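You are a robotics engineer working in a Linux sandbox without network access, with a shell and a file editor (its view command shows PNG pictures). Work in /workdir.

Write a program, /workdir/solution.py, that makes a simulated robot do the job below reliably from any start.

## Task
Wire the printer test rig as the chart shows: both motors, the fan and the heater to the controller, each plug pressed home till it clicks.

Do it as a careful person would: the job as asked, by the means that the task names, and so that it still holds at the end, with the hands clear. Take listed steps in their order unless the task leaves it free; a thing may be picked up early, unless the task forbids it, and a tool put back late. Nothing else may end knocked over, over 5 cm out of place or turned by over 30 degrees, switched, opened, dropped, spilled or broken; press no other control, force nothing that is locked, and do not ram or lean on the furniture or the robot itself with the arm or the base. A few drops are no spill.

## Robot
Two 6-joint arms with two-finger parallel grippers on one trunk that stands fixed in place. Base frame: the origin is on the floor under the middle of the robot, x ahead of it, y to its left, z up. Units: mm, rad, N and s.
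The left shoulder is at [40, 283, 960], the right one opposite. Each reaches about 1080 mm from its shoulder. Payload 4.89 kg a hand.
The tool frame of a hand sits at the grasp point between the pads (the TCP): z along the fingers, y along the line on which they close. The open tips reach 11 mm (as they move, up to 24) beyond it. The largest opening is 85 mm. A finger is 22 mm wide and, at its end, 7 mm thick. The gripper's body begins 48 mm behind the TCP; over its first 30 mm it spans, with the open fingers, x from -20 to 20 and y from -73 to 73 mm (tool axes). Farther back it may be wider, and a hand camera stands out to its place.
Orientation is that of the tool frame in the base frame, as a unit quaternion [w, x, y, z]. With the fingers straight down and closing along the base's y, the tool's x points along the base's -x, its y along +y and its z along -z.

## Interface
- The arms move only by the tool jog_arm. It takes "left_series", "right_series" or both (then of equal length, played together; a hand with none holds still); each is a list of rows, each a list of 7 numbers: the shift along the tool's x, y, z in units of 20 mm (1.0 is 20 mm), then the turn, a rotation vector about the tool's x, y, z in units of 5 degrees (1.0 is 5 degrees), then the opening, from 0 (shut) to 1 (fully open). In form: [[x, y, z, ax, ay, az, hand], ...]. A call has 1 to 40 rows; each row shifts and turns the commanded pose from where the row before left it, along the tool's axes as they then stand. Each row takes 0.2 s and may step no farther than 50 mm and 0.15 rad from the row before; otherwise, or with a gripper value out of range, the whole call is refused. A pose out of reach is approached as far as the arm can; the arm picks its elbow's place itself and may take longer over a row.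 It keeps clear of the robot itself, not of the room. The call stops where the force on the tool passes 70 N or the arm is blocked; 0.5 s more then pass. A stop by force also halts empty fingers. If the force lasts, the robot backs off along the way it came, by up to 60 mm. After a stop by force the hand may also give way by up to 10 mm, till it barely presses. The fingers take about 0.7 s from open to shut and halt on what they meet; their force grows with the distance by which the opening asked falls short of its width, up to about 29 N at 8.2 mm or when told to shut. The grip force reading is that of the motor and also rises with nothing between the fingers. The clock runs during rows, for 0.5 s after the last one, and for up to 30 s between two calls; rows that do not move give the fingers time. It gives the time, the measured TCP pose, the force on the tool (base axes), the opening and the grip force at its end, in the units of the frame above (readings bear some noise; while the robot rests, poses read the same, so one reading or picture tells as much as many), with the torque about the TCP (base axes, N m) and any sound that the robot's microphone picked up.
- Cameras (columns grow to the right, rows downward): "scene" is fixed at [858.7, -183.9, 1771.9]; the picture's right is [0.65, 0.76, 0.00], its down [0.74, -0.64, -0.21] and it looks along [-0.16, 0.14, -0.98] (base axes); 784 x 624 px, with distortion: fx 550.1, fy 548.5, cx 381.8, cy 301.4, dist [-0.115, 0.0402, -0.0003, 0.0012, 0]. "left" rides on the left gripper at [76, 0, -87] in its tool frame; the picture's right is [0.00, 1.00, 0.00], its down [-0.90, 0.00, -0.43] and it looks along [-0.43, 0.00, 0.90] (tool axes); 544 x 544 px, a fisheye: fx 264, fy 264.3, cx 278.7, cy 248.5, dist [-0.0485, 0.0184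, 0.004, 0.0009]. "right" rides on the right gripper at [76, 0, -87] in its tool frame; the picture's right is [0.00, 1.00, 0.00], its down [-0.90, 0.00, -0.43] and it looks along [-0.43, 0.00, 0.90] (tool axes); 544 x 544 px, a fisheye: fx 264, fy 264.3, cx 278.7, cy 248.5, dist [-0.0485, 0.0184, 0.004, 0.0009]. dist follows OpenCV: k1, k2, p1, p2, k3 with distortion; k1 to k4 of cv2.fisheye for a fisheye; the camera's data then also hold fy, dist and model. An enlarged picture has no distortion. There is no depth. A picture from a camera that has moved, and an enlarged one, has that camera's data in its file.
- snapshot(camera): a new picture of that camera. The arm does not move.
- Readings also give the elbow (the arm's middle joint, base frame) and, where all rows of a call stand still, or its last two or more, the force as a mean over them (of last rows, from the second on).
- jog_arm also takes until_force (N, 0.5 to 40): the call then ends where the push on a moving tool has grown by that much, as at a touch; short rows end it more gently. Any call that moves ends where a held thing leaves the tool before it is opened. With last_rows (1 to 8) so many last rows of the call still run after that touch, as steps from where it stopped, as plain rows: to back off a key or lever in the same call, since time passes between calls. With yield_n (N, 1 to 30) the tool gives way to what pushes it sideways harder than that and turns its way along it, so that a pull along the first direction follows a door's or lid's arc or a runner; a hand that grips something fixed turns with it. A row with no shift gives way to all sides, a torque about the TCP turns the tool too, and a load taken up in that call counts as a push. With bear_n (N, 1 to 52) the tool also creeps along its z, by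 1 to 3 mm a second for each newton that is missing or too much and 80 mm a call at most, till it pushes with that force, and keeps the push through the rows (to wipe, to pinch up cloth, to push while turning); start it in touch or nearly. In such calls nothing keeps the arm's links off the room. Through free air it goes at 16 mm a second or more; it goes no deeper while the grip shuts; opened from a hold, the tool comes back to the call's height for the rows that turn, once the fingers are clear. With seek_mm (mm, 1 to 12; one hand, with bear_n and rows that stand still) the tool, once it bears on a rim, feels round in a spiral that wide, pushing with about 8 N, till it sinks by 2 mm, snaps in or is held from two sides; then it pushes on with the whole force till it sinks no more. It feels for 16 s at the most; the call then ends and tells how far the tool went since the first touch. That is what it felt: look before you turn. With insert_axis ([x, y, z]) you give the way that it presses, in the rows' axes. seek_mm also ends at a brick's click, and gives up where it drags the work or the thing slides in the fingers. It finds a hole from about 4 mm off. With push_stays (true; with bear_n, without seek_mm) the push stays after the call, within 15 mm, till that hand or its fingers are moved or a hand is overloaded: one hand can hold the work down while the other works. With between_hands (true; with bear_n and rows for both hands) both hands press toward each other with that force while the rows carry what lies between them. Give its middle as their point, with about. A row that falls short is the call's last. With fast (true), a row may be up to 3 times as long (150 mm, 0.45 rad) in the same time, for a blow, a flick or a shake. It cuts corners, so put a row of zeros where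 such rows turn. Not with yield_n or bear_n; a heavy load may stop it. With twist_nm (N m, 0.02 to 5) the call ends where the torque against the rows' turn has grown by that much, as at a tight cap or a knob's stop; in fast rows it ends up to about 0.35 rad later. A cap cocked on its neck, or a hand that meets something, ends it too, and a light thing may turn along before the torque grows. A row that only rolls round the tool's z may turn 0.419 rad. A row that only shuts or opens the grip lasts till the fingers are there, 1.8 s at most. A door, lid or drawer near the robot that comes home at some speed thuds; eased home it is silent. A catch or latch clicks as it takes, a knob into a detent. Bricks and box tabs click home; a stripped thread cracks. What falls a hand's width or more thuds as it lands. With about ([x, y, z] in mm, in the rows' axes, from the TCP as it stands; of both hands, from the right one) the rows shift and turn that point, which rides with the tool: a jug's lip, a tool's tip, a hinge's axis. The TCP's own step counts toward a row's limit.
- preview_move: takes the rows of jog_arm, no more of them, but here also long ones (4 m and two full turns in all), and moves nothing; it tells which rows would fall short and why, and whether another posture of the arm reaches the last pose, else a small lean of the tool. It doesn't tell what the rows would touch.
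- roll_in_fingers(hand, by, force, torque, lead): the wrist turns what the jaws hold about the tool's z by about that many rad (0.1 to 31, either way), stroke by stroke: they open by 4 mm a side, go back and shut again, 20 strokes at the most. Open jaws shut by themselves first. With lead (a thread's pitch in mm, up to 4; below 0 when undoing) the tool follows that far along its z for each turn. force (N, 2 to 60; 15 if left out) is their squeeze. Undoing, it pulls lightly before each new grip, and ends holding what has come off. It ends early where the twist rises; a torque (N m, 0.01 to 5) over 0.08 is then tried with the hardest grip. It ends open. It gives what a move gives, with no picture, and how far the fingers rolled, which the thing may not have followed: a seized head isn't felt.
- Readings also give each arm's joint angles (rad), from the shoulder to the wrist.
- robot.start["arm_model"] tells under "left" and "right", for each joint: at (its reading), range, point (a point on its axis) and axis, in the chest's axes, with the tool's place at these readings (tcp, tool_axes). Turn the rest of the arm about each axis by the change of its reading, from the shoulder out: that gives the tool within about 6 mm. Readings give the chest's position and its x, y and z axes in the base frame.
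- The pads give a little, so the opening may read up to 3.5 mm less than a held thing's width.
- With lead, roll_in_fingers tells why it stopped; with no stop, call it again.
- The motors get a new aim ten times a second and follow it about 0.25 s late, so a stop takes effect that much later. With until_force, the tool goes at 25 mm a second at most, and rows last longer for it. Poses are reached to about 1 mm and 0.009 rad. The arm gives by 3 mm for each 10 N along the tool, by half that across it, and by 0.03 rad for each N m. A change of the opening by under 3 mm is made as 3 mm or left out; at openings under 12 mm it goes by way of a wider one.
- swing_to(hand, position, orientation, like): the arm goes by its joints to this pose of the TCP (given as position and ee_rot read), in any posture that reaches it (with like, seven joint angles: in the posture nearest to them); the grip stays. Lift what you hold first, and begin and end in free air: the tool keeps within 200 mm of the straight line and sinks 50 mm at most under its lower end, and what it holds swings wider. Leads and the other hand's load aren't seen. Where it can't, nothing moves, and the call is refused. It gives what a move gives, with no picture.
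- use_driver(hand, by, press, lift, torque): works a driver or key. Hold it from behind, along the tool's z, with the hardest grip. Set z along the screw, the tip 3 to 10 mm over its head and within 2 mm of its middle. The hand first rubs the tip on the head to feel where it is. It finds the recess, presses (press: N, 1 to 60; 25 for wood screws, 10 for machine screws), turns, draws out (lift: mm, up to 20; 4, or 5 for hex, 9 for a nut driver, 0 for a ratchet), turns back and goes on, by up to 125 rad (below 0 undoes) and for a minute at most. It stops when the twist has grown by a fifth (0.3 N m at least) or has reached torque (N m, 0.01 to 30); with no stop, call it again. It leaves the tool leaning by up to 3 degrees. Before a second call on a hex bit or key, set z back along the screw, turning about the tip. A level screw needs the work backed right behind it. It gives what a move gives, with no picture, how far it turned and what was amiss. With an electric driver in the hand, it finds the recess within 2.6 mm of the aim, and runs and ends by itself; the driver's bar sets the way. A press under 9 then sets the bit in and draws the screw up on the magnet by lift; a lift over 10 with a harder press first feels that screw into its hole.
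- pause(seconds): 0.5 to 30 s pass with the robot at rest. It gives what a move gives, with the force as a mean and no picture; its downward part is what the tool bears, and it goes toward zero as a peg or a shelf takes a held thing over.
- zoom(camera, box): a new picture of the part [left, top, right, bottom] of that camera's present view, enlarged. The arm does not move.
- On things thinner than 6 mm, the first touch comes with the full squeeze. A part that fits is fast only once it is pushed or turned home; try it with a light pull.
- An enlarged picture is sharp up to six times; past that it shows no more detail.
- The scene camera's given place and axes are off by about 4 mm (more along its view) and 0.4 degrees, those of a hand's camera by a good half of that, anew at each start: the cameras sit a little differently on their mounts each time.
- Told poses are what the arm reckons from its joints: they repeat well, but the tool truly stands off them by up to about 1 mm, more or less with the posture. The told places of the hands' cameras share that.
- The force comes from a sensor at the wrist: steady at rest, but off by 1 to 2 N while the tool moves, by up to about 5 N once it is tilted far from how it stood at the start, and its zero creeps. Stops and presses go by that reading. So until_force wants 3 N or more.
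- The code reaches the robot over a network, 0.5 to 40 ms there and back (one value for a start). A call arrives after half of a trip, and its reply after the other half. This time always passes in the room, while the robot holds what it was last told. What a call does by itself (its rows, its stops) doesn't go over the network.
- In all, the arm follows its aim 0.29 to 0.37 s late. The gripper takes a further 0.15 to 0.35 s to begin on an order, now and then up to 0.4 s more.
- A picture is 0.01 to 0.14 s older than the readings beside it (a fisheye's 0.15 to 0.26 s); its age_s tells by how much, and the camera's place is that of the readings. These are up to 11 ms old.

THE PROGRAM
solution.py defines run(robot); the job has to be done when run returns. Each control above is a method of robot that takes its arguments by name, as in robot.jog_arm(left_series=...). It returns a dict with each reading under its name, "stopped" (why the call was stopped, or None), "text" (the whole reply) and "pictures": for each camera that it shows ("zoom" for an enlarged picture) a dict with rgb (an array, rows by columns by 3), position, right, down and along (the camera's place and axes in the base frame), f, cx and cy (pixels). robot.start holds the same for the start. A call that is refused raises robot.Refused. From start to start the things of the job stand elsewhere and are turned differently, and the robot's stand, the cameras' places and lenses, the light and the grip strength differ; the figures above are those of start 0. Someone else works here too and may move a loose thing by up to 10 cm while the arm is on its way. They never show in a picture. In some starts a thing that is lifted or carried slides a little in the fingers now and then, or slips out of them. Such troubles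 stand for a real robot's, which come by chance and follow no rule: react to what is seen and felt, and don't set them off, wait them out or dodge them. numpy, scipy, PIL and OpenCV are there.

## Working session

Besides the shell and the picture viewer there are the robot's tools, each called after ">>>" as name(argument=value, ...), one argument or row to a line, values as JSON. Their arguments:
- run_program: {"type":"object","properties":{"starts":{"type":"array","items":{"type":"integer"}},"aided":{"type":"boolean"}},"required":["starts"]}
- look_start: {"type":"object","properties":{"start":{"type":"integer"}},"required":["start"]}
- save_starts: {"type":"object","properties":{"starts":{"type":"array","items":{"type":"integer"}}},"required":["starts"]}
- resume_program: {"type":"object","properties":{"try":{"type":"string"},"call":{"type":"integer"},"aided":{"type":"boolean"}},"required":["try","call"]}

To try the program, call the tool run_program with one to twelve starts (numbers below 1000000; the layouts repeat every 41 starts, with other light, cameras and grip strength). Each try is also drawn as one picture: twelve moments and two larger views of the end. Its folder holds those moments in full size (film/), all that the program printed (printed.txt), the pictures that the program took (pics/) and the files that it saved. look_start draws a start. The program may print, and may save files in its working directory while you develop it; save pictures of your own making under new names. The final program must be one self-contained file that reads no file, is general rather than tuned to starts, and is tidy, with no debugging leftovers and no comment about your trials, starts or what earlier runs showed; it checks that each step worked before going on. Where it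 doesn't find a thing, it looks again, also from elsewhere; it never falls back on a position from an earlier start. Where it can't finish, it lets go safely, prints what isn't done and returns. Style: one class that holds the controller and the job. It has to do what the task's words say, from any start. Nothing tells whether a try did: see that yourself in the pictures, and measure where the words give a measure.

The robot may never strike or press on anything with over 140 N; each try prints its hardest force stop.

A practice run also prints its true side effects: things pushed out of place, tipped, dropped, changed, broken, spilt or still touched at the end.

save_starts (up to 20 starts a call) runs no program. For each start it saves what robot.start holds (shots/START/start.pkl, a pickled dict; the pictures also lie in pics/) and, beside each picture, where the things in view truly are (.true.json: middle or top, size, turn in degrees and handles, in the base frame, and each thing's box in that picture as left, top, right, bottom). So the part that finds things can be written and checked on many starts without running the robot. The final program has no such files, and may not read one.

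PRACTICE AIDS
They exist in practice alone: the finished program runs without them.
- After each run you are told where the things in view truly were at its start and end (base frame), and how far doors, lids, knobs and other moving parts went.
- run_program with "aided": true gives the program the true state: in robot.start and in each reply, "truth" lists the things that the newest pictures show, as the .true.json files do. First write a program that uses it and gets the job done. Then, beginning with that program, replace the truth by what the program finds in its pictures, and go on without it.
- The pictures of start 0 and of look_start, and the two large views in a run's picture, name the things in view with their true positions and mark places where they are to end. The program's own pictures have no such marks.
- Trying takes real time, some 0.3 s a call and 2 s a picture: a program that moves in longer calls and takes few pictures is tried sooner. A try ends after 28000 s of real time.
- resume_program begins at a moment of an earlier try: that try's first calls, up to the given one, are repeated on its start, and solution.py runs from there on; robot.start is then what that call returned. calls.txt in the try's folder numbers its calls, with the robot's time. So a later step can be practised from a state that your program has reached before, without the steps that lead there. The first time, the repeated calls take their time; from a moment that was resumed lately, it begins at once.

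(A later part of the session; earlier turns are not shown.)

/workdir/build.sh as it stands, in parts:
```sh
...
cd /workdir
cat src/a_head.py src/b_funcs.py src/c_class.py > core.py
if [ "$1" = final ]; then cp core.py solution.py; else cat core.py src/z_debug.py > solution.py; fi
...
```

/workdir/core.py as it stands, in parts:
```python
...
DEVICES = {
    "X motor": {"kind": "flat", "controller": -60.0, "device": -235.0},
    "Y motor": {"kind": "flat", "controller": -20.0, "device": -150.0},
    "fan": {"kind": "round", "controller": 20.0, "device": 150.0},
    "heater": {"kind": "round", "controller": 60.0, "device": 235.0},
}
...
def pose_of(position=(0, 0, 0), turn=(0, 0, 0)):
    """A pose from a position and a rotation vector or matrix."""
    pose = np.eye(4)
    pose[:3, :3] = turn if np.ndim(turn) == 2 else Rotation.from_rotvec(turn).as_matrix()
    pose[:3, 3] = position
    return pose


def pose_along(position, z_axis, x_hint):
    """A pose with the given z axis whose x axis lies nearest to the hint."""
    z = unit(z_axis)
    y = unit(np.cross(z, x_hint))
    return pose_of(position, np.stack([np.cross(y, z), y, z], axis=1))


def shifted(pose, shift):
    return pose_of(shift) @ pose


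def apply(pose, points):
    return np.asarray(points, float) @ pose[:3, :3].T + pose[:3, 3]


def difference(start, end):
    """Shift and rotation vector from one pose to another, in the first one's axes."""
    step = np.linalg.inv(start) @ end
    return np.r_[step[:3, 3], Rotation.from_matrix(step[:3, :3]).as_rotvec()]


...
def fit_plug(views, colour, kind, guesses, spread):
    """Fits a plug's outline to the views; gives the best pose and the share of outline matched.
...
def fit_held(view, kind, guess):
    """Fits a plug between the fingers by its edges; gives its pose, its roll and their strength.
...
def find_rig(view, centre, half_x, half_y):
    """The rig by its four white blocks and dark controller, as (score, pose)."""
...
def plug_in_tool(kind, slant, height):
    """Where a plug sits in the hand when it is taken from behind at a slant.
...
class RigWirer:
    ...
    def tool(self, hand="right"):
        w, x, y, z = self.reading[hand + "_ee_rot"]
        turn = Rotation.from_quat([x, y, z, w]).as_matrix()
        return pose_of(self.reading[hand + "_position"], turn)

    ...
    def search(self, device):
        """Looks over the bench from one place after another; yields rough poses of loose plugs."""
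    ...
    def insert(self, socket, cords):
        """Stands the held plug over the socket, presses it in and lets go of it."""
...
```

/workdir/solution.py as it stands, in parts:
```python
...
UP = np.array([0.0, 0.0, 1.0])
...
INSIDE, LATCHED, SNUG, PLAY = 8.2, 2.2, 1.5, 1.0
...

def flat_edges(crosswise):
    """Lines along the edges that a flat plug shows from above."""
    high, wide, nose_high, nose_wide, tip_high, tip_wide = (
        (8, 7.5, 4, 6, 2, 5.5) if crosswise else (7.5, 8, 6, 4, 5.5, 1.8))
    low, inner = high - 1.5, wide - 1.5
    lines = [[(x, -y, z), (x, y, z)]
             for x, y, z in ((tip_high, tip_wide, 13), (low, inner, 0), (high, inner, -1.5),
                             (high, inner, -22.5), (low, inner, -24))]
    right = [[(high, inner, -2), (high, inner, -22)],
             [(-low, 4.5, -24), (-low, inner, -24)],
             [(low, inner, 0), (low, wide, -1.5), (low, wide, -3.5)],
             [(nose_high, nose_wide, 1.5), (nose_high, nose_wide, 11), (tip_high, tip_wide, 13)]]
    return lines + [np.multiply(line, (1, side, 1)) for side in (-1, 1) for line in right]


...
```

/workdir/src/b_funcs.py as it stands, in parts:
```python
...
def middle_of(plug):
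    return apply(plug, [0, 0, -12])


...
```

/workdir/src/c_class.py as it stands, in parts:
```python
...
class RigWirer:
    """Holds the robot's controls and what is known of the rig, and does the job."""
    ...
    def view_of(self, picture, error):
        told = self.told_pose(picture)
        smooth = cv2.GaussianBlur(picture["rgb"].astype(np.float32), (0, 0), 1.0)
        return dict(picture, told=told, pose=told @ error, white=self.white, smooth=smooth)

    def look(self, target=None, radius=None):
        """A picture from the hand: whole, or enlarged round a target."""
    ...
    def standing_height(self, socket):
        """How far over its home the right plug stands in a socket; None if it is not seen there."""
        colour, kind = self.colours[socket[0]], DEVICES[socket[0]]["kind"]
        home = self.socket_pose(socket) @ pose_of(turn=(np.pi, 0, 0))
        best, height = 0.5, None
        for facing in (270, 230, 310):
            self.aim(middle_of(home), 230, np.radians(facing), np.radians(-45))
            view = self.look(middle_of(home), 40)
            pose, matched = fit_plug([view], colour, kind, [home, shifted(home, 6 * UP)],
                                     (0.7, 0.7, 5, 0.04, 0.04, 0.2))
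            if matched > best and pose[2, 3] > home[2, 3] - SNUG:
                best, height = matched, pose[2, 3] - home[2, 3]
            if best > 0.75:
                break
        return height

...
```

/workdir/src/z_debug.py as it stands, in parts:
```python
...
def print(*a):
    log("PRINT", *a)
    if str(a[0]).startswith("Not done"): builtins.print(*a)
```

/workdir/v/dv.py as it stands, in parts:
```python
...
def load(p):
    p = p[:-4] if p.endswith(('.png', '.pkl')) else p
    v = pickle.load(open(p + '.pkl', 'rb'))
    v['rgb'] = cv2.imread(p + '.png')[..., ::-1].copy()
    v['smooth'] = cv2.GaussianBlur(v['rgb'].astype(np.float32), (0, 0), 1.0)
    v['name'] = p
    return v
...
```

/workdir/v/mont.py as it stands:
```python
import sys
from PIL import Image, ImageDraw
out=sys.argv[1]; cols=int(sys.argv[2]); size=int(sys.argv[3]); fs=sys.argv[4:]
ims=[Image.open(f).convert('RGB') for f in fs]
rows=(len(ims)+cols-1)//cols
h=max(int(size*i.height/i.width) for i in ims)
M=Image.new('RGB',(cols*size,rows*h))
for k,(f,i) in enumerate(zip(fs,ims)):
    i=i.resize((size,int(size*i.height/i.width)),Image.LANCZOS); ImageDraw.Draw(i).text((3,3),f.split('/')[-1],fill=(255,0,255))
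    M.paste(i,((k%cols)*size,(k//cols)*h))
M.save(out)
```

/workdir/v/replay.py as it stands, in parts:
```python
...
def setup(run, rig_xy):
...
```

```bash
cd /workdir && cat > v/stand_old.py <<'EOF'
import sys, re, glob, pickle, json, numpy as np
sys.path.insert(0,'v'); from replay import *
COL=dict(zip(S.DEVICES,('red','green','blue','yellow')))
for log in sorted(glob.glob('runs/0[34]*/log.txt')):
    d=log[:-8]; sock=None; pics=[]
    for l in open(log):
        m=re.match(r'> standing_height \[(.*),(\w+)\]',l)
        if m: sock=m.groups(); pics=[]
        m=re.search(r'pic (v\d+_standing_height)',l)
        if m: pics.append(m.group(1))
        m=re.match(r'< standing_height ?(\S*)',l)
        if m and sock and (m.group(1) in ('','None') or float(m.group(1))>1.5):
            for p in pics[:1]:
                try: v=pickle.load(open(f'{d}/d/{p}.pkl','rb'))
                except Exception as e: continue
                if 'rgb' not in v: v['rgb']=np.array(Image.open(f'{d}/d/{p}.png').convert('RGB'))
                v['smooth']=S.cv2.GaussianBlur(v['rgb'].astype(np.float32),(0,0),1.0)
                home=v['rig']@S.pose_of((S.DEVICES[sock[0]][sock[1]],0,0))@S.pose_of(turn=(np.pi,0,0)); kind=S.DEVICES[sock[0]]['kind']
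                pose,m1=S.fit_plug([v],COL[sock[0]],kind,[home,S.shifted(home,6*S.UP)],(0.7,0.7,5,0.04,0.04,0.2))
                _,m2=S.fit_plug([v],COL[sock[0]],kind,[home],(0.7,0.7,0.05,0.04,0.04,0.2))
                tr=''
                try:
                    raw=open(f'{d}/d/{p}.truth','rb').read()
                    try: T=json.loads(raw)
                    except Exception: T=eval(raw)
                    T=T if isinstance(T,list) else sum(T.values(),[])
                    tr=[t['middle'][2] for t in T if t.get('name')==COL[sock[0]]+' plug' and np.linalg.norm(np.subtract(t['middle'][:2],home[:2,3]))<5]
                except Exception as e: tr=repr(e)[:40]
                print(d[5:],p[:4],kind,'h %.1f free %.2f pinned %.2f'%(pose[2,3]-home[2,3],m1,m2),'VETO' if m2>m1 and m2>0.5 else '',tr)
EOF
head -c 500 runs/045_start215/d/v018_standing_height.truth; echo; python3 v/stand_old.py
```

```text
���]�(}�(�name��red lead��centre�]�(G@}�G�AG@�8e�corners�]�(]�(G@x`G�N�G@�Xe]�(G@�@G�HG@�0e]�(G@�8G�1G@�0e]�(G@x@G�2G@�Xee�top_z�G@�Xu}�(h�red plug�h]�(G@wG�O�G@�Xe�size�]�(G@.G@0G@G�e�yaw�G@�tilt�KZ�
foot_top_z�]�(G@� G@��eu}�(h�red plug�h]�(G@v�G�3G@�Xeh]�(G@.G@0G@G�ehG@(hKZh]�(G@� G@��eu
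030_start43 v111 round h 1.7 free 0.93 pinned 0.84  SyntaxError('source code string cannot c
030_start43 v114 round h 2.2 free 0.94 pinned 0.84  SyntaxError('source code string cannot c
030_start43 v134 round h 2.1 free 0.89 pinned 0.70  SyntaxError('source code string cannot c
030_start43 v136 round h 2.2 free 0.92 pinned 0.73  SyntaxError('source code string cannot c
030_start99 v063 round h 1.6 free 1.00 pinned 1.00  SyntaxError('source code string cannot c
034_start82 v027 round h 2.6 free 0.92 pinned 0.68  SyntaxError('source code string cannot c
036_start84 v047 round h 2.5 free 0.82 pinned 0.58  SyntaxError('source code string cannot c
036_start84 v049 round h 2.6 free 0.82 pinned 0.62  SyntaxError('source code string cannot c
036_start84 v050 round h 2.9 free 0.82 pinned 0.58  SyntaxError('source code string cannot c
036_start84 v052 round h 2.6 free 0.82 pinned 0.58  SyntaxError('source code string cannot c
036_start84 v053 round h 2.6 free 0.82 pinned 0.59  SyntaxError('source code string cannot c
036_start84 v055 round h 2.4 free 0.81 pinned 0.58  SyntaxError('source code string cannot c
036_start84 v056 round h 2.6 free 0.82 pinned 0.58  SyntaxError('source code string cannot c
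036_start84 v058 round h 2.9 free 0.82 pinned 0.56  SyntaxError('source code string cannot c
036_start84 v059 round h 2.5 free 0.82 pinned 0.62  SyntaxError('source code string cannot c
036_start84 v061 round h 2.7 free 0.82 pinned 0.57  SyntaxError('source code string cannot c
036_start84 v062 round h 3.2 free 0.82 pinned 0.57  SyntaxError('source code string cannot c
036_start84 v092 round h 3.3 free 0.74 pinned 0.59  SyntaxError('source code string cannot c
036_start84 v099 round h 2.5 free 0.55 pinned 0.45  SyntaxError('source code string cannot c
037_start84 v002 round h 2.7 free 0.82 pinned 0.61  SyntaxError('source code string cannot c
038_start94 v066 round h 4.4 free 0.85 pinned 0.61  SyntaxError('source code string cannot c
038_start94 v068 round h 4.4 free 0.85 pinned 0.60  SyntaxError('source code string cannot c
042_start127 v040 round h 2.5 free 0.85 pinned 0.69  SyntaxError('source code string cannot c
042_start127 v042 round h 2.2 free 0.85 pinned 0.72  SyntaxError('source code string cannot c
042_start128 v028 round h 2.0 free 1.00 pinned 0.98  SyntaxError('source code string cannot c
042_start128 v044 round h 2.0 free 1.00 pinned 1.00  SyntaxError('source code string cannot c
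043_start128 v050 round h 1.6 free 1.00 pinned 1.00  SyntaxError('source code string cannot c
043_start137 v058 round h 1.6 free 1.00 pinned 1.00  SyntaxError('source code string cannot c
043_start137 v080 round h 1.5 free 0.99 pinned 0.98  SyntaxError('source code string cannot c
043_start137 v081 round h 1.6 free 1.00 pinned 1.00  SyntaxError('source code string cannot c
043_start137 v088 round h 1.5 free 1.00 pinned 1.00  SyntaxError('source code string cannot c
043_start137 v093 round h 1.9 free 1.00 pinned 1.00  SyntaxError('source code string cannot c
```

```bash
cd /workdir && cp solution.py backup/solution_049.py && python3 - <<'EOF'
p='src/c_class.py'; s=open(p).read()
old='''            view = self.look(middle_of(home), 40)
            pose, matched = fit_plug([view], colour, kind, [home, shifted(home, 6 * UP)],
                                     (0.7, 0.7, 5, 0.04, 0.04, 0.2))
            if matched > best and pose[2, 3] > home[2, 3] - SNUG:
                best, height = matched, pose[2, 3] - home[2, 3]
'''
new='''            seen, matched = fit_standing(self.look(middle_of(home), 40), colour, kind, home)
            if matched > best and seen > -SNUG:
                best, height = matched, seen
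'''
assert s.count(old)==1; open(p,'w').write(s.replace(old,new))
p='src/b_funcs.py'; s=open(p).read()
anchor='def flat_edges(crosswise):'
new='''def fit_standing(view, colour, kind, home):
    """Fits a plug that stands in its socket; gives its height over home and the share matched.

    Its own cord right behind it can draw the outline upward, so a poor fit that stands high
    has to match better than one that is held at home.
    """
    pose, matched = fit_plug([view], colour, kind, [home, shifted(home, 6 * UP)],
                             (0.7, 0.7, 5, 0.04, 0.04, 0.2))
    height = pose[2, 3] - home[2, 3]
    if height > SNUG and matched < 0.9:
        _, at_home = fit_plug([view], colour, kind, [home], (0.7, 0.7, 0.05, 0.04, 0.04, 0.2))
        if at_home > matched:
            return 0.0, at_home
    return height, matched


'''
assert s.count(anchor)==1; open(p,'w').write(s.replace(anchor,new+anchor))
EOF
./build.sh final && diff backup/solution_049.py solution.py; awk 'length>100' solution.py; python3 - <<'EOF'
import sys,pickle; sys.path.insert(0,'/workdir/v'); from replay import *
C=pickle.load(open('v/standing.pkl','rb')); R=pickle.load(open('v/standing_old.pkl','rb'))
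for c,r in zip(C,R):
    if r[0]>1.15:
        w=S.RigWirer.__new__(S.RigWirer); w.white=c['white']; v=w.view_of(pic(c['f']),c['err'])
        print(c['f'],r.round(2),np.round(S.fit_standing(v,c['colour'],c['kind'],c['home']),2))
EOF
ls runs | sed 's/.*start//' | sort -n | uniq | tail -5 | tr '\n' ' '; ls shots | sort -n | tail -3 | tr '\n' ' '; df -h /workdir | tail -1
```

```text
1031,1035c1031,1033
<             view = self.look(middle_of(home), 40)
<             pose, matched = fit_plug([view], colour, kind, [home, shifted(home, 6 * UP)],
<                                      (0.7, 0.7, 5, 0.04, 0.04, 0.2))
<             if matched > best and pose[2, 3] > home[2, 3] - SNUG:
<                 best, height = matched, pose[2, 3] - home[2, 3]
---
>             seen, matched = fit_standing(self.look(middle_of(home), 40), colour, kind, home)
>             if matched > best and seen > -SNUG:
>                 best, height = matched, seen
170 171 174 212 215 17 18 19 /dev/vda        252G   12G   71G  14% /Traceback (most recent call last):
  File "<stdin>", line 32, in <module>
AssertionError
Traceback (most recent call last):
  File "<stdin>", line 6, in <module>
AttributeError: module 'S' has no attribute 'fit_standing'
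```

```bash
cd /workdir && grep -n "def flat_edges" src/*.py; cat build.sh
```

```text
src/a_head.py:269:def flat_edges(crosswise):
#!/bin/bash
cd /workdir
cat src/a_head.py src/b_funcs.py src/c_class.py > core.py
if [ "$1" = final ]; then cp core.py solution.py; else cat core.py src/z_debug.py > solution.py; fi
python3 -m py_compile solution.py
```

```bash
cd /workdir && python3 - <<'EOF'
p='src/a_head.py'; s=open(p).read()
anchor='def flat_edges(crosswise):'
new='''def fit_standing(view, colour, kind, home):
    """Fits a plug that stands in its socket; gives its height over home and the share matched.

    Its own cord right behind it can draw the outline upward, so a poor fit that stands high
    has to match better than one that is held at home.
    """
    pose, matched = fit_plug([view], colour, kind, [home, shifted(home, 6 * UP)],
                             (0.7, 0.7, 5, 0.04, 0.04, 0.2))
    height = pose[2, 3] - home[2, 3]
    if height > SNUG and matched < 0.9:
        _, at_home = fit_plug([view], colour, kind, [home], (0.7, 0.7, 0.05, 0.04, 0.04, 0.2))
        if at_home > matched:
            return 0.0, at_home
    return height, matched


'''
assert s.count(anchor)==1; open(p,'w').write(s.replace(anchor,new+anchor))
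EOF
./build.sh final && diff backup/solution_049.py solution.py; awk 'length>100' solution.py; python3 - <<'EOF'
import sys,pickle; sys.path.insert(0,'/workdir/v'); from replay import *
C=pickle.load(open('v/standing.pkl','rb')); R=pickle.load(open('v/standing_old.pkl','rb'))
for c,r in zip(C,R):
    if r[0]>1.15:
        w=S.RigWirer.__new__(S.RigWirer); w.white=c['white']; v=w.view_of(pic(c['f']),c['err'])
        print(c['f'],r.round(2),np.round(S.fit_standing(v,c['colour'],c['kind'],c['home']),2))
EOF
```

```text
268a269,284
> def fit_standing(view, colour, kind, home):
>     """Fits a plug that stands in its socket; gives its height over home and the share matched.
> 
>     Its own cord right behind it can draw the outline upward, so a poor fit that stands high
>     has to match better than one that is held at home.
>     """
>     pose, matched = fit_plug([view], colour, kind, [home, shifted(home, 6 * UP)],
>                              (0.7, 0.7, 5, 0.04, 0.04, 0.2))
>     height = pose[2, 3] - home[2, 3]
>     if height > SNUG and matched < 0.9:
>         _, at_home = fit_plug([view], colour, kind, [home], (0.7, 0.7, 0.05, 0.04, 0.04, 0.2))
>         if at_home > matched:
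>             return 0.0, at_home
>     return height, matched
> 
> 
1031,1035c1047,1049
<             view = self.look(middle_of(home), 40)
<             pose, matched = fit_plug([view], colour, kind, [home, shifted(home, 6 * UP)],
<                                      (0.7, 0.7, 5, 0.04, 0.04, 0.2))
<             if matched > best and pose[2, 3] > home[2, 3] - SNUG:
<                 best, height = matched, pose[2, 3] - home[2, 3]
---
>             seen, matched = fit_standing(self.look(middle_of(home), 40), colour, kind, home)
>             if matched > best and seen > -SNUG:
>                 best, height = matched, seen
runs/048_start20/pics/340_zoom.png [1.19 1.  ] [1.19 1.  ]
runs/048_start20/pics/543_zoom.png [1.19 1.  ] [1.19 1.  ]
runs/048_start20/pics/552_zoom.png [2.98 0.92] [2.98 0.92]
runs/048_start20/pics/558_zoom.png [2.81 0.92] [2.81 0.92]
runs/049_start40/pics/463_zoom.png [1.8  0.84] [0.   0.87]
runs/049_start40/pics/485_zoom.png [2.33 0.83] [0.   0.87]
runs/049_start40/pics/506_zoom.png [3.32 0.79] [0.   0.87]
runs/049_start40/pics/515_zoom.png [3.2  0.76] [0.   0.86]
```

>>> run_program(
  starts=[287,288,289,290,291,292,293,294,295,296,297,298],
  aided=false,
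)

```text
start 287: the program ran to its end; ended at 713 s after 436 calls; force stops 0; side effects: none; picture: runs/050_start287/film.png
truly, at the start (base frame, mm): red lead middle [513.0, -173.0, 743.0]; red plug middle [400.0, -163.0, 747.0], turned -17.0 degrees; red plug middle [413.0, -121.0, 747.0], turned -8.0 degrees; green lead middle [443.0, -4.0, 743.0]; green plug middle [344.0, -58.0, 747.0], turned 16.0 degrees; green plug middle [330.0, -16.0, 747.0], turned -179.0 degrees; blue lead middle [909.0, -168.0, 742.0]; blue plug middle [1019.0, -149.0, 746.0], turned 159.0 degrees; blue plug middle [1003.0, -108.0, 746.0], turned -154.0 degrees; yellow lead middle [920.0, -49.0, 742.0]; yellow plug middle [1027.0, -19.0, 746.0], turned -137.0 degrees; yellow plug middle [1007.0, 20.0, 746.0], turned -159.0 degrees; wiring chart middle [617.0, 342.0, 873.0], turned 4.0 degrees
truly, at the end (base frame, mm): red lead middle [541.0, 92.0, 885.0]; red plug middle [620.0, 82.0, 790.0], turned 0.0 degrees; red plug middle [445.0, 82.0, 790.0], turned 0.0 degrees; green lead middle [606.0, 133.0, 818.0]; green plug middle [660.0, 82.0, 790.0], turned -180.0 degrees; green plug middle [530.0, 82.0, 791.0], turned 1.0 degrees; blue lead middle [770.0, 53.0, 794.0]; blue plug middle [700.0, 82.0, 792.0], turned -90.0 degrees; blue plug middle [830.0, 82.0, 792.0], turned -91.0 degrees; yellow lead middle [845.0, 42.0, 799.0]; yellow plug middle [740.0, 81.0, 792.0], turned 60.0 degrees; yellow plug middle [915.0, 82.0, 792.0], turned -101.0 degrees
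fan controller: the plug lay awkwardly and was moved
heater controller: the plug lay awkwardly and was moved

start 288: the program ran to its end; ended at 595 s after 374 calls; force stops 0; side effects: none; picture: runs/050_start288/film.png
truly, at the start (base frame, mm): red lead middle [461.0, -212.0, 743.0]; red plug middle [371.0, -269.0, 747.0], turned 26.0 degrees; red plug middle [347.0, -232.0, 747.0], turned 73.0 degrees; green lead middle [576.0, -179.0, 743.0]; green plug middle [469.0, -142.0, 747.0], turned -39.0 degrees; green plug middle [492.0, -104.0, 747.0], turned -20.0 degrees; blue lead middle [850.0, -268.0, 742.0]; blue plug middle [961.0, -274.0, 746.0], turned 146.0 degrees; blue plug middle [955.0, -230.0, 746.0], turned -167.0 degrees; yellow lead middle [836.0, -109.0, 742.0]; yellow plug middle [933.0, -163.0, 746.0], turned 178.0 degrees; yellow plug middle [946.0, -122.0, 746.0], turned 156.0 degrees; wiring chart middle [709.0, 233.0, 873.0], turned 2.0 degrees
truly, at the end (base frame, mm): red lead middle [562.0, 7.0, 857.0]; red plug middle [620.0, -18.0, 790.0], turned 0.0 degrees; red plug middle [445.0, -18.0, 790.0], turned 0.0 degrees; green lead middle [602.0, 29.0, 874.0]; green plug middle [660.0, -18.0, 790.0], turned 0.0 degrees; green plug middle [530.0, -18.0, 790.0], turned 1.0 degrees; blue lead middle [786.0, -36.0, 797.0]; blue plug middle [700.0, -18.0, 792.0], turned -150.0 degrees; blue plug middle [830.0, -18.0, 792.0], turned -91.0 degrees; yellow lead middle [839.0, -19.0, 804.0]; yellow plug middle [740.0, -19.0, 792.0], turned -150.0 degrees; yellow plug middle [915.0, -18.0, 792.0], turned -90.0 degrees

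start 289: the program ran to its end; ended at 594 s after 390 calls; force stops 0; side effects: none; picture: runs/050_start289/film.png
truly, at the start (base frame, mm): red lead middle [366.0, -177.0, 743.0]; red plug middle [261.0, -136.0, 747.0], turned -32.0 degrees; red plug middle [285.0, -99.0, 747.0], turned -24.0 degrees; green lead middle [502.0, 1.0, 743.0]; green plug middle [405.0, -52.0, 747.0], turned 19.0 degrees; green plug middle [387.0, -12.0, 747.0], turned 46.0 degrees; blue lead middle [880.0, -94.0, 742.0]; blue plug middle [971.0, -157.0, 746.0], turned 147.0 degrees; blue plug middle [989.0, -119.0, 746.0], turned -44.0 degrees; yellow lead middle [885.0, -47.0, 744.0]; yellow plug middle [998.0, -32.0, 746.0], turned 22.0 degrees; yellow plug middle [978.0, 9.0, 746.0], turned 142.0 degrees; wiring chart middle [613.0, 334.0, 873.0], turned -1.0 degrees
truly, at the end (base frame, mm): red lead middle [489.0, 73.0, 885.0]; red plug middle [570.0, 82.0, 791.0], turned 0.0 degrees; red plug middle [395.0, 82.0, 791.0], turned 0.0 degrees; green lead middle [555.0, 137.0, 814.0]; green plug middle [610.0, 82.0, 790.0], turned 179.0 degrees; green plug middle [480.0, 82.0, 791.0], turned 0.0 degrees; blue lead middle [707.0, 138.0, 817.0]; blue plug middle [650.0, 81.0, 792.0], turned -150.0 degrees; blue plug middle [780.0, 81.0, 792.0], turned -90.0 degrees; yellow lead middle [761.0, 80.0, 804.0]; yellow plug middle [690.0, 81.0, 792.0], turned -150.0 degrees; yellow plug middle [865.0, 82.0, 792.0], turned -88.0 degrees
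fan controller: the plug slipped out

start 290: the program ran to its end; ended at 640 s after 401 calls; force stops 0; side effects: none; picture: runs/050_start290/film.png
truly, at the start (base frame, mm): red lead middle [450.0, -98.0, 743.0]; red plug middle [357.0, -163.0, 747.0], turned 23.0 degrees; red plug middle [340.0, -122.0, 747.0], turned 32.0 degrees; green lead middle [339.0, 33.0, 743.0]; green plug middle [271.0, 71.0, 747.0], turned -22.0 degrees; green plug middle [267.0, 115.0, 747.0], turned 85.0 degrees; blue lead middle [794.0, -188.0, 742.0]; blue plug middle [905.0, -189.0, 746.0], turned 149.0 degrees; blue plug middle [897.0, -146.0, 746.0], turned -164.0 degrees; yellow lead middle [737.0, -68.0, 742.0]; yellow plug middle [848.0, -54.0, 746.0], turned -145.0 degrees; yellow plug middle [834.0, -12.0, 746.0], turned -167.0 degrees; wiring chart middle [710.0, 331.0, 873.0], turned -2.0 degrees
truly, at the end (base frame, mm): red lead middle [516.0, 70.0, 804.0]; red plug middle [570.0, 82.0, 790.0], turned 0.0 degrees; red plug middle [395.0, 82.0, 790.0], turned 1.0 degrees; green lead middle [565.0, 47.0, 791.0]; green plug middle [610.0, 82.0, 790.0], turned 0.0 degrees; green plug middle [480.0, 82.0, 791.0], turned -2.0 degrees; blue lead middle [740.0, 55.0, 800.0]; blue plug middle [650.0, 81.0, 792.0], turned -149.0 degrees; blue plug middle [780.0, 82.0, 792.0], turned -93.0 degrees; yellow lead middle [776.0, 134.0, 861.0]; yellow plug middle [690.0, 82.0, 792.0], turned -150.0 degrees; yellow plug middle [865.0, 82.0, 792.0], turned -86.0 degrees
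Y motor controller: the plug lay awkwardly and was moved

start 291: the program ran to its end; ended at 619 s after 402 calls; force stops 0; side effects: none; picture: runs/050_start291/film.png
truly, at the start (base frame, mm): red lead middle [494.0, -182.0, 743.0]; red plug middle [381.0, -176.0, 747.0], turned -15.0 degrees; red plug middle [392.0, -134.0, 747.0], turned -5.0 degrees; green lead middle [373.0, -85.0, 743.0]; green plug middle [264.0, -52.0, 747.0], turned -36.0 degrees; green plug middle [286.0, -14.0, 747.0], turned -21.0 degrees; blue lead middle [852.0, -114.0, 742.0]; blue plug middle [950.0, -168.0, 746.0], turned 121.0 degrees; blue plug middle [963.0, -126.0, 746.0], turned 168.0 degrees; yellow lead middle [761.0, -38.0, 742.0]; yellow plug middle [867.0, -74.0, 746.0], turned -171.0 degrees; yellow plug middle [872.0, -30.0, 746.0], turned 167.0 degrees; wiring chart middle [631.0, 336.0, 873.0], turned 3.0 degrees
truly, at the end (base frame, mm): red lead middle [492.0, 103.0, 881.0]; red plug middle [570.0, 82.0, 791.0], turned 0.0 degrees; red plug middle [395.0, 82.0, 790.0], turned 0.0 degrees; green lead middle [569.0, 137.0, 834.0]; green plug middle [610.0, 82.0, 790.0], turned 0.0 degrees; green plug middle [480.0, 82.0, 791.0], turned 0.0 degrees; blue lead middle [700.0, 141.0, 823.0]; blue plug middle [650.0, 82.0, 792.0], turned -90.0 degrees; blue plug middle [780.0, 82.0, 792.0], turned -89.0 degrees; yellow lead middle [769.0, 98.0, 807.0]; yellow plug middle [690.0, 81.0, 792.0], turned -151.0 degrees; yellow plug middle [865.0, 82.0, 792.0], turned -88.0 degrees
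fan controller: the plug lay awkwardly and was moved

start 292: the program ran to its end; ended at 571 s after 371 calls; force stops 0; side effects: none; picture: runs/050_start292/film.png
truly, at the start (base frame, mm): red lead middle [427.0, -252.0, 743.0]; red plug middle [316.0, -230.0, 747.0], turned -23.0 degrees; red plug middle [333.0, -189.0, 747.0], turned -14.0 degrees; green lead middle [375.0, -96.0, 743.0]; green plug middle [262.0, -96.0, 747.0], turned -18.0 degrees; green plug middle [271.0, -53.0, 747.0], turned -1.0 degrees; blue lead middle [719.0, -212.0, 742.0]; blue plug middle [823.0, -252.0, 746.0], turned 128.0 degrees; blue plug middle [831.0, -208.0, 746.0], turned 175.0 degrees; yellow lead middle [809.0, -101.0, 742.0]; yellow plug middle [908.0, -149.0, 746.0], turned -176.0 degrees; yellow plug middle [921.0, -107.0, 746.0], turned 154.0 degrees; wiring chart middle [632.0, 242.0, 873.0], turned -2.0 degrees
truly, at the end (base frame, mm): red lead middle [513.0, -1.0, 815.0]; red plug middle [570.0, -18.0, 791.0], turned 0.0 degrees; red plug middle [395.0, -18.0, 790.0], turned 0.0 degrees; green lead middle [568.0, 5.0, 815.0]; green plug middle [610.0, -18.0, 791.0], turned 180.0 degrees; green plug middle [480.0, -18.0, 791.0], turned 0.0 degrees; blue lead middle [711.0, 44.0, 830.0]; blue plug middle [650.0, -18.0, 792.0], turned -151.0 degrees; blue plug middle [780.0, -19.0, 792.0], turned -90.0 degrees; yellow lead middle [758.0, -16.0, 804.0]; yellow plug middle [690.0, -19.0, 792.0], turned -134.0 degrees; yellow plug middle [865.0, -19.0, 792.0], turned -77.0 degrees

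start 293: the program ran to its end; ended at 660 s after 408 calls; force stops 0; side effects: none; picture: runs/050_start293/film.png
truly, at the start (base frame, mm): red lead middle [583.0, -126.0, 743.0]; red plug middle [484.0, -179.0, 747.0], turned 16.0 degrees; red plug middle [471.0, -137.0, 747.0], turned 25.0 degrees; green lead middle [455.0, 21.0, 743.0]; green plug middle [364.0, -2.0, 747.0], turned 13.0 degrees; green plug middle [342.0, 36.0, 747.0], turned 70.0 degrees; blue lead middle [810.0, -174.0, 742.0]; blue plug middle [920.0, -194.0, 746.0], turned 139.0 degrees; blue plug middle [919.0, -150.0, 746.0], turned -174.0 degrees; yellow lead middle [791.0, -97.0, 742.0]; yellow plug middle [895.0, -58.0, 746.0], turned -132.0 degrees; yellow plug middle [872.0, -20.0, 746.0], turned -154.0 degrees; wiring chart middle [717.0, 328.0, 873.0], turned 1.0 degrees
truly, at the end (base frame, mm): red lead middle [563.0, 69.0, 803.0]; red plug middle [620.0, 82.0, 791.0], turned 1.0 degrees; red plug middle [445.0, 82.0, 791.0], turned 0.0 degrees; green lead middle [620.0, 52.0, 794.0]; green plug middle [660.0, 82.0, 791.0], turned -1.0 degrees; green plug middle [530.0, 82.0, 790.0], turned 1.0 degrees; blue lead middle [759.0, 145.0, 830.0]; blue plug middle [700.0, 82.0, 792.0], turned -150.0 degrees; blue plug middle [830.0, 82.0, 792.0], turned -87.0 degrees; yellow lead middle [848.0, 59.0, 798.0]; yellow plug middle [740.0, 82.0, 792.0], turned 151.0 degrees; yellow plug middle [915.0, 82.0, 792.0], turned -101.0 degrees
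heater controller: the plug lay awkwardly and was moved

start 294: the program ran to its end; ended at 1105 s after 671 calls; force stops 0; side effects: none; picture: runs/050_start294/film.png
truly, at the start (base frame, mm): red lead middle [518.0, -13.0, 744.0]; red plug middle [405.0, -25.0, 747.0], turned 25.0 degrees; red plug middle [409.0, 19.0, 748.0], turned -5.0 degrees; green lead middle [430.0, 51.0, 743.0]; green plug middle [318.0, 65.0, 747.0], turned -44.0 degrees; green plug middle [331.0, 107.0, 747.0], turned -7.0 degrees; blue lead middle [758.0, 23.0, 742.0]; blue plug middle [860.0, -22.0, 746.0], turned 126.0 degrees; blue plug middle [870.0, 21.0, 746.0], turned -118.0 degrees; yellow lead middle [892.0, 35.0, 742.0]; yellow plug middle [993.0, -20.0, 746.0], turned 129.0 degrees; yellow plug middle [990.0, 24.0, 746.0], turned -128.0 degrees; wiring chart middle [568.0, 457.0, 873.0], turned -1.0 degrees
truly, at the end (base frame, mm): red lead middle [548.0, 194.0, 822.0]; red plug middle [445.0, 182.0, 791.0], turned 180.0 degrees; red plug middle [620.0, 182.0, 790.0], turned -180.0 degrees; green lead middle [619.0, 236.0, 815.0]; green plug middle [660.0, 182.0, 790.0], turned 0.0 degrees; green plug middle [530.0, 182.0, 791.0], turned 1.0 degrees; blue lead middle [757.0, 238.0, 826.0]; blue plug middle [830.0, 182.0, 792.0], turned -90.0 degrees; blue plug middle [700.0, 182.0, 792.0], turned 29.0 degrees; yellow lead middle [851.0, 163.0, 803.0]; yellow plug middle [740.0, 181.0, 792.0], turned 143.0 degrees; yellow plug middle [915.0, 181.0, 792.0], turned -130.0 degrees
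X motor device: the plug sits badly in the fingers
X motor device: the plug lay awkwardly and was moved
X motor device: the plug lay awkwardly and was moved
X motor controller: the plug sits badly in the fingers
X motor controller: the plug sits badly in the fingers
X motor controller: the hand has no room at the socket
X motor controller: the hand has no room at the socket
fan controller: the plug lay awkwardly and was moved
heater controller: the plug lay awkwardly and was moved

start 295: the program ran to its end; ended at 670 s after 421 calls; force stops 0; side effects: none; picture: runs/050_start295/film.png
truly, at the start (base frame, mm): red lead middle [381.0, -98.0, 743.0]; red plug middle [272.0, -130.0, 747.0], turned 5.0 degrees; red plug middle [268.0, -86.0, 747.0], turned 12.0 degrees; green lead middle [548.0, -97.0, 743.0]; green plug middle [441.0, -60.0, 747.0], turned -53.0 degrees; green plug middle [463.0, -22.0, 747.0], turned -20.0 degrees; blue lead middle [772.0, -44.0, 743.0]; blue plug middle [844.0, -128.0, 746.0], turned 50.0 degrees; blue plug middle [872.0, -95.0, 746.0], turned -40.0 degrees; yellow lead middle [847.0, -42.0, 742.0]; yellow plug middle [958.0, -53.0, 746.0], turned 99.0 degrees; yellow plug middle [952.0, -10.0, 746.0], turned 142.0 degrees; wiring chart middle [584.0, 324.0, 873.0], turned -1.0 degrees
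truly, at the end (base frame, mm): red lead middle [504.0, 109.0, 824.0]; red plug middle [570.0, 82.0, 791.0], turned 0.0 degrees; red plug middle [395.0, 82.0, 790.0], turned 0.0 degrees; green lead middle [560.0, 118.0, 876.0]; green plug middle [610.0, 82.0, 790.0], turned 0.0 degrees; green plug middle [480.0, 82.0, 791.0], turned 0.0 degrees; blue lead middle [708.0, 139.0, 816.0]; blue plug middle [650.0, 81.0, 792.0], turned -149.0 degrees; blue plug middle [780.0, 81.0, 793.0], turned -89.0 degrees; yellow lead middle [760.0, 79.0, 803.0]; yellow plug middle [690.0, 81.0, 793.0], turned -149.0 degrees; yellow plug middle [865.0, 81.0, 792.0], turned -89.0 degrees
Y motor controller: the fingers closed to 2.0 mm
Y motor controller: the plug lay awkwardly and was moved

start 296: the program ran to its end; ended at 586 s after 371 calls; force stops 0; side effects: none; picture: runs/050_start296/film.png
truly, at the start (base frame, mm): red lead middle [548.0, -135.0, 743.0]; red plug middle [437.0, -154.0, 747.0], turned -2.0 degrees; red plug middle [438.0, -110.0, 747.0], turned 7.0 degrees; green lead middle [387.0, 11.0, 743.0]; green plug middle [287.0, 16.0, 747.0], turned -7.0 degrees; green plug middle [283.0, 60.0, 747.0], turned 59.0 degrees; blue lead middle [749.0, -63.0, 742.0]; blue plug middle [828.0, -142.0, 746.0], turned 104.0 degrees; blue plug middle [852.0, -105.0, 746.0], turned 151.0 degrees; yellow lead middle [848.0, -3.0, 742.0]; yellow plug middle [945.0, -58.0, 746.0], turned 178.0 degrees; yellow plug middle [959.0, -16.0, 746.0], turned 156.0 degrees; wiring chart middle [690.0, 360.0, 873.0], turned -1.0 degrees
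truly, at the end (base frame, mm): red lead middle [507.0, 105.0, 810.0]; red plug middle [570.0, 82.0, 791.0], turned 1.0 degrees; red plug middle [395.0, 82.0, 791.0], turned 1.0 degrees; green lead middle [567.0, 118.0, 813.0]; green plug middle [610.0, 82.0, 790.0], turned 0.0 degrees; green plug middle [480.0, 82.0, 790.0], turned 0.0 degrees; blue lead middle [708.0, 141.0, 816.0]; blue plug middle [650.0, 82.0, 792.0], turned -150.0 degrees; blue plug middle [780.0, 82.0, 792.0], turned -90.0 degrees; yellow lead middle [760.0, 80.0, 803.0]; yellow plug middle [690.0, 82.0, 792.0], turned -149.0 degrees; yellow plug middle [865.0, 82.0, 792.0], turned -89.0 degrees

start 297: the program ran to its end; ended at 768 s after 470 calls; force stops 0; side effects: none; picture: runs/050_start297/film.png
truly, at the start (base frame, mm): red lead middle [478.0, -34.0, 743.0]; red plug middle [369.0, -63.0, 747.0], turned 3.0 degrees; red plug middle [366.0, -19.0, 747.0], turned 12.0 degrees; green lead middle [591.0, 97.0, 743.0]; green plug middle [503.0, 33.0, 747.0], turned 28.0 degrees; green plug middle [479.0, 70.0, 747.0], turned 68.0 degrees; blue lead middle [843.0, 2.0, 742.0]; blue plug middle [943.0, -47.0, 746.0], turned 124.0 degrees; blue plug middle [954.0, -4.0, 746.0], turned 171.0 degrees; yellow lead middle [923.0, 110.0, 743.0]; yellow plug middle [1007.0, 126.0, 746.0], turned -13.0 degrees; yellow plug middle [1014.0, 169.0, 746.0], turned -102.0 degrees; wiring chart middle [773.0, 440.0, 873.0], turned -6.0 degrees
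truly, at the end (base frame, mm): red lead middle [541.0, 191.0, 885.0]; red plug middle [620.0, 182.0, 790.0], turned 0.0 degrees; red plug middle [445.0, 182.0, 790.0], turned 0.0 degrees; green lead middle [605.0, 237.0, 815.0]; green plug middle [660.0, 182.0, 790.0], turned 180.0 degrees; green plug middle [530.0, 182.0, 790.0], turned -1.0 degrees; blue lead middle [758.0, 240.0, 817.0]; blue plug middle [700.0, 182.0, 792.0], turned -150.0 degrees; blue plug middle [830.0, 182.0, 792.0], turned -90.0 degrees; yellow lead middle [804.0, 207.0, 813.0]; yellow plug middle [740.0, 182.0, 792.0], turned -93.0 degrees; yellow plug middle [915.0, 182.0, 792.0], turned -117.0 degrees
heater device: the plug lay awkwardly and was moved
heater controller: the plug lay awkwardly and was moved
heater controller: the plug lay awkwardly and was moved

start 298: the program ran to its end; ended at 626 s after 394 calls; force stops 0; side effects: none; picture: runs/050_start298/film.png
truly, at the start (base frame, mm): red lead middle [385.0, -260.0, 743.0]; red plug middle [276.0, -228.0, 747.0], turned -28.0 degrees; red plug middle [297.0, -189.0, 747.0], turned -19.0 degrees; green lead middle [386.0, -81.0, 743.0]; green plug middle [297.0, -119.0, 747.0], turned 19.0 degrees; green plug middle [270.0, -83.0, 747.0], turned 143.0 degrees; blue lead middle [884.0, -263.0, 742.0]; blue plug middle [991.0, -231.0, 746.0], turned 166.0 degrees; blue plug middle [971.0, -192.0, 746.0], turned -147.0 degrees; yellow lead middle [835.0, -103.0, 742.0]; yellow plug middle [944.0, -128.0, 746.0], turned -166.0 degrees; yellow plug middle [945.0, -84.0, 746.0], turned 172.0 degrees; wiring chart middle [656.0, 227.0, 873.0], turned 1.0 degrees
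truly, at the end (base frame, mm): red lead middle [490.0, -20.0, 886.0]; red plug middle [570.0, -18.0, 791.0], turned 0.0 degrees; red plug middle [395.0, -18.0, 791.0], turned 0.0 degrees; green lead middle [555.0, 31.0, 816.0]; green plug middle [610.0, -18.0, 791.0], turned -180.0 degrees; green plug middle [480.0, -18.0, 791.0], turned 1.0 degrees; blue lead middle [736.0, -32.0, 808.0]; blue plug middle [650.0, -18.0, 792.0], turned -151.0 degrees; blue plug middle [780.0, -18.0, 792.0], turned -91.0 degrees; yellow lead middle [764.0, -28.0, 804.0]; yellow plug middle [690.0, -18.0, 792.0], turned 178.0 degrees; yellow plug middle [865.0, -18.0, 792.0], turned -87.0 degrees
```

```bash
cd /workdir && P=runs/050_start294/pics && fs=$(ls $P/*.png | awk -F/ '{n=$NF+0; if (n>=135 && n<=400) print}' | head -56) && echo $fs | wc -w && python3 v/mont.py v/s294.png 8 200 $fs
```

```text
55
```

View /workdir/v/s294.png

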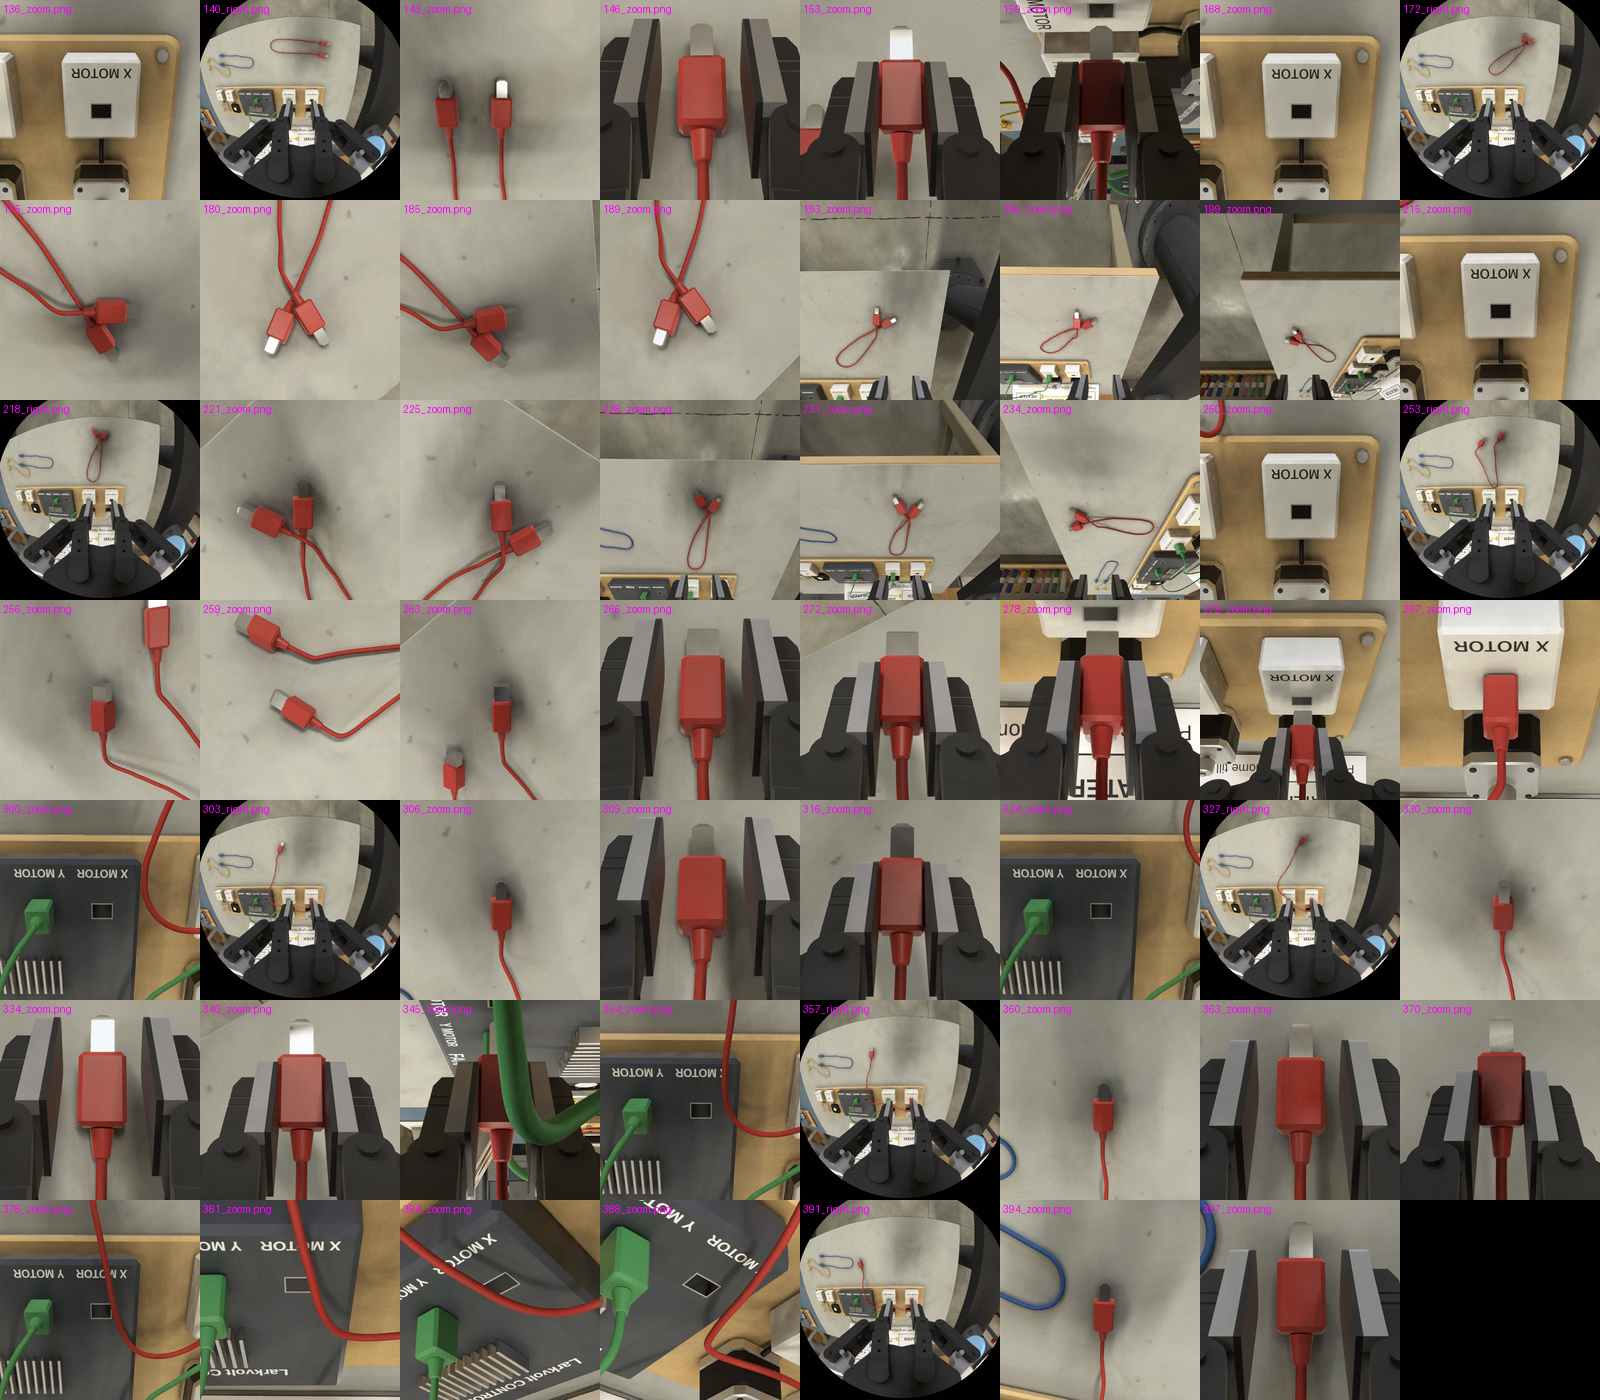

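```bash
cd /workdir && cat > v/held_replay.py <<'EOF'
import sys, glob, json, numpy as np
sys.path.insert(0,'v'); from replay import *
def rig_of(run):
    w=S.RigWirer.__new__(S.RigWirer); w.white=np.ones(3)
    p={**json.load(open(run+'/pics/000_scene.json')),**pic(glob.glob(run+'/pics/00[1-9]_scene.png')[0])}
    sc,pose=S.find_rig(w.view_of(p,np.eye(4)),np.array([680,70,780.]),250,280)
    return setup(run,pose[:2,3])
MOUNT=S.pose_along((76,0,-87),(-0.43,0,0.9),(0,1,0))
if __name__=='__main__':
    run=sys.argv[1]; w,ok,fs=rig_of(run)
    for n in sys.argv[3:]:
        v=w.view_of(pic(f'{run}/pics/{n}_zoom.png'),w.mount_error); tool=v['told']@np.linalg.inv(MOUNT)
        for slant in (30,):
            g=S.plug_in_tool(sys.argv[2],np.radians(slant),1.5)
            pose,roll,st=S.fit_held(v,sys.argv[2],tool@g); held=np.linalg.inv(tool)@pose
            front=S.apply(np.linalg.inv(held),[(x,0,S.PAD_REACH) for x in (-11,11)])[:,2].max()
            d=S.difference(g,held)
            print(n,'tilt %.0f'%np.degrees(np.arccos(-tool[2,2])),'roll',round(np.degrees(roll)),'st %.3f front %.1f'%(st,front),d[:3].round(1),np.degrees(d[3:]).round(1))
EOF
ls runs/050_start294/pics | grep png | awk '$0+0>=397 && $0+0<440' | tr '\n' ' '; echo; python3 v/held_replay.py runs/050_start294 flat 153 159 272 278 316 340 345 370 403; python3 v/mont.py v/s294b.png 4 400 runs/050_start294/pics/{159,316,370,403}_zoom.png
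```

```text
397_zoom.png 403_zoom.png 409_zoom.png 410_zoom.png 418_zoom.png 421_right.png 424_zoom.png 427_zoom.png 434_zoom.png 439_zoom.png 
153 tilt 60 roll 0 st 0.661 front -1.8 [-1.2  0.2  0.6] [ 0.7 13.   0.1]
159 tilt 43 roll 0 st 0.684 front -1.7 [-1.3  0.2  0.6] [ 0.4 13.1  0.1]
272 tilt 60 roll 90 st 0.616 front -4.6 [-0.4  0.5  0.2] [-0.4  0.4 -0. ]
278 tilt 31 roll 90 st 0.638 front -4.4 [-0.1  0.5 -0. ] [-0.4  0.5 -0. ]
316 tilt 60 roll 0 st 0.660 front -1.0 [ 3.6  0.4 -1.7] [-0.2 11.  -0. ]
340 tilt 60 roll 0 st 0.671 front -1.7 [ 5.   0.3 -0.8] [ 0.2 13.7  0. ]
345 tilt 44 roll 0 st 0.488 front -1.7 [ 4.9  0.3 -0.7] [ 0.5 14.1  0.1]
370 tilt 50 roll 0 st 0.603 front -5.0 [6.  0.3 3.2] [ 0.4 18.8  0.1]
403 tilt 45 roll 0 st 0.656 front -5.1 [4.6 0.5 3.1] [-0.5 15.4 -0.1]
```

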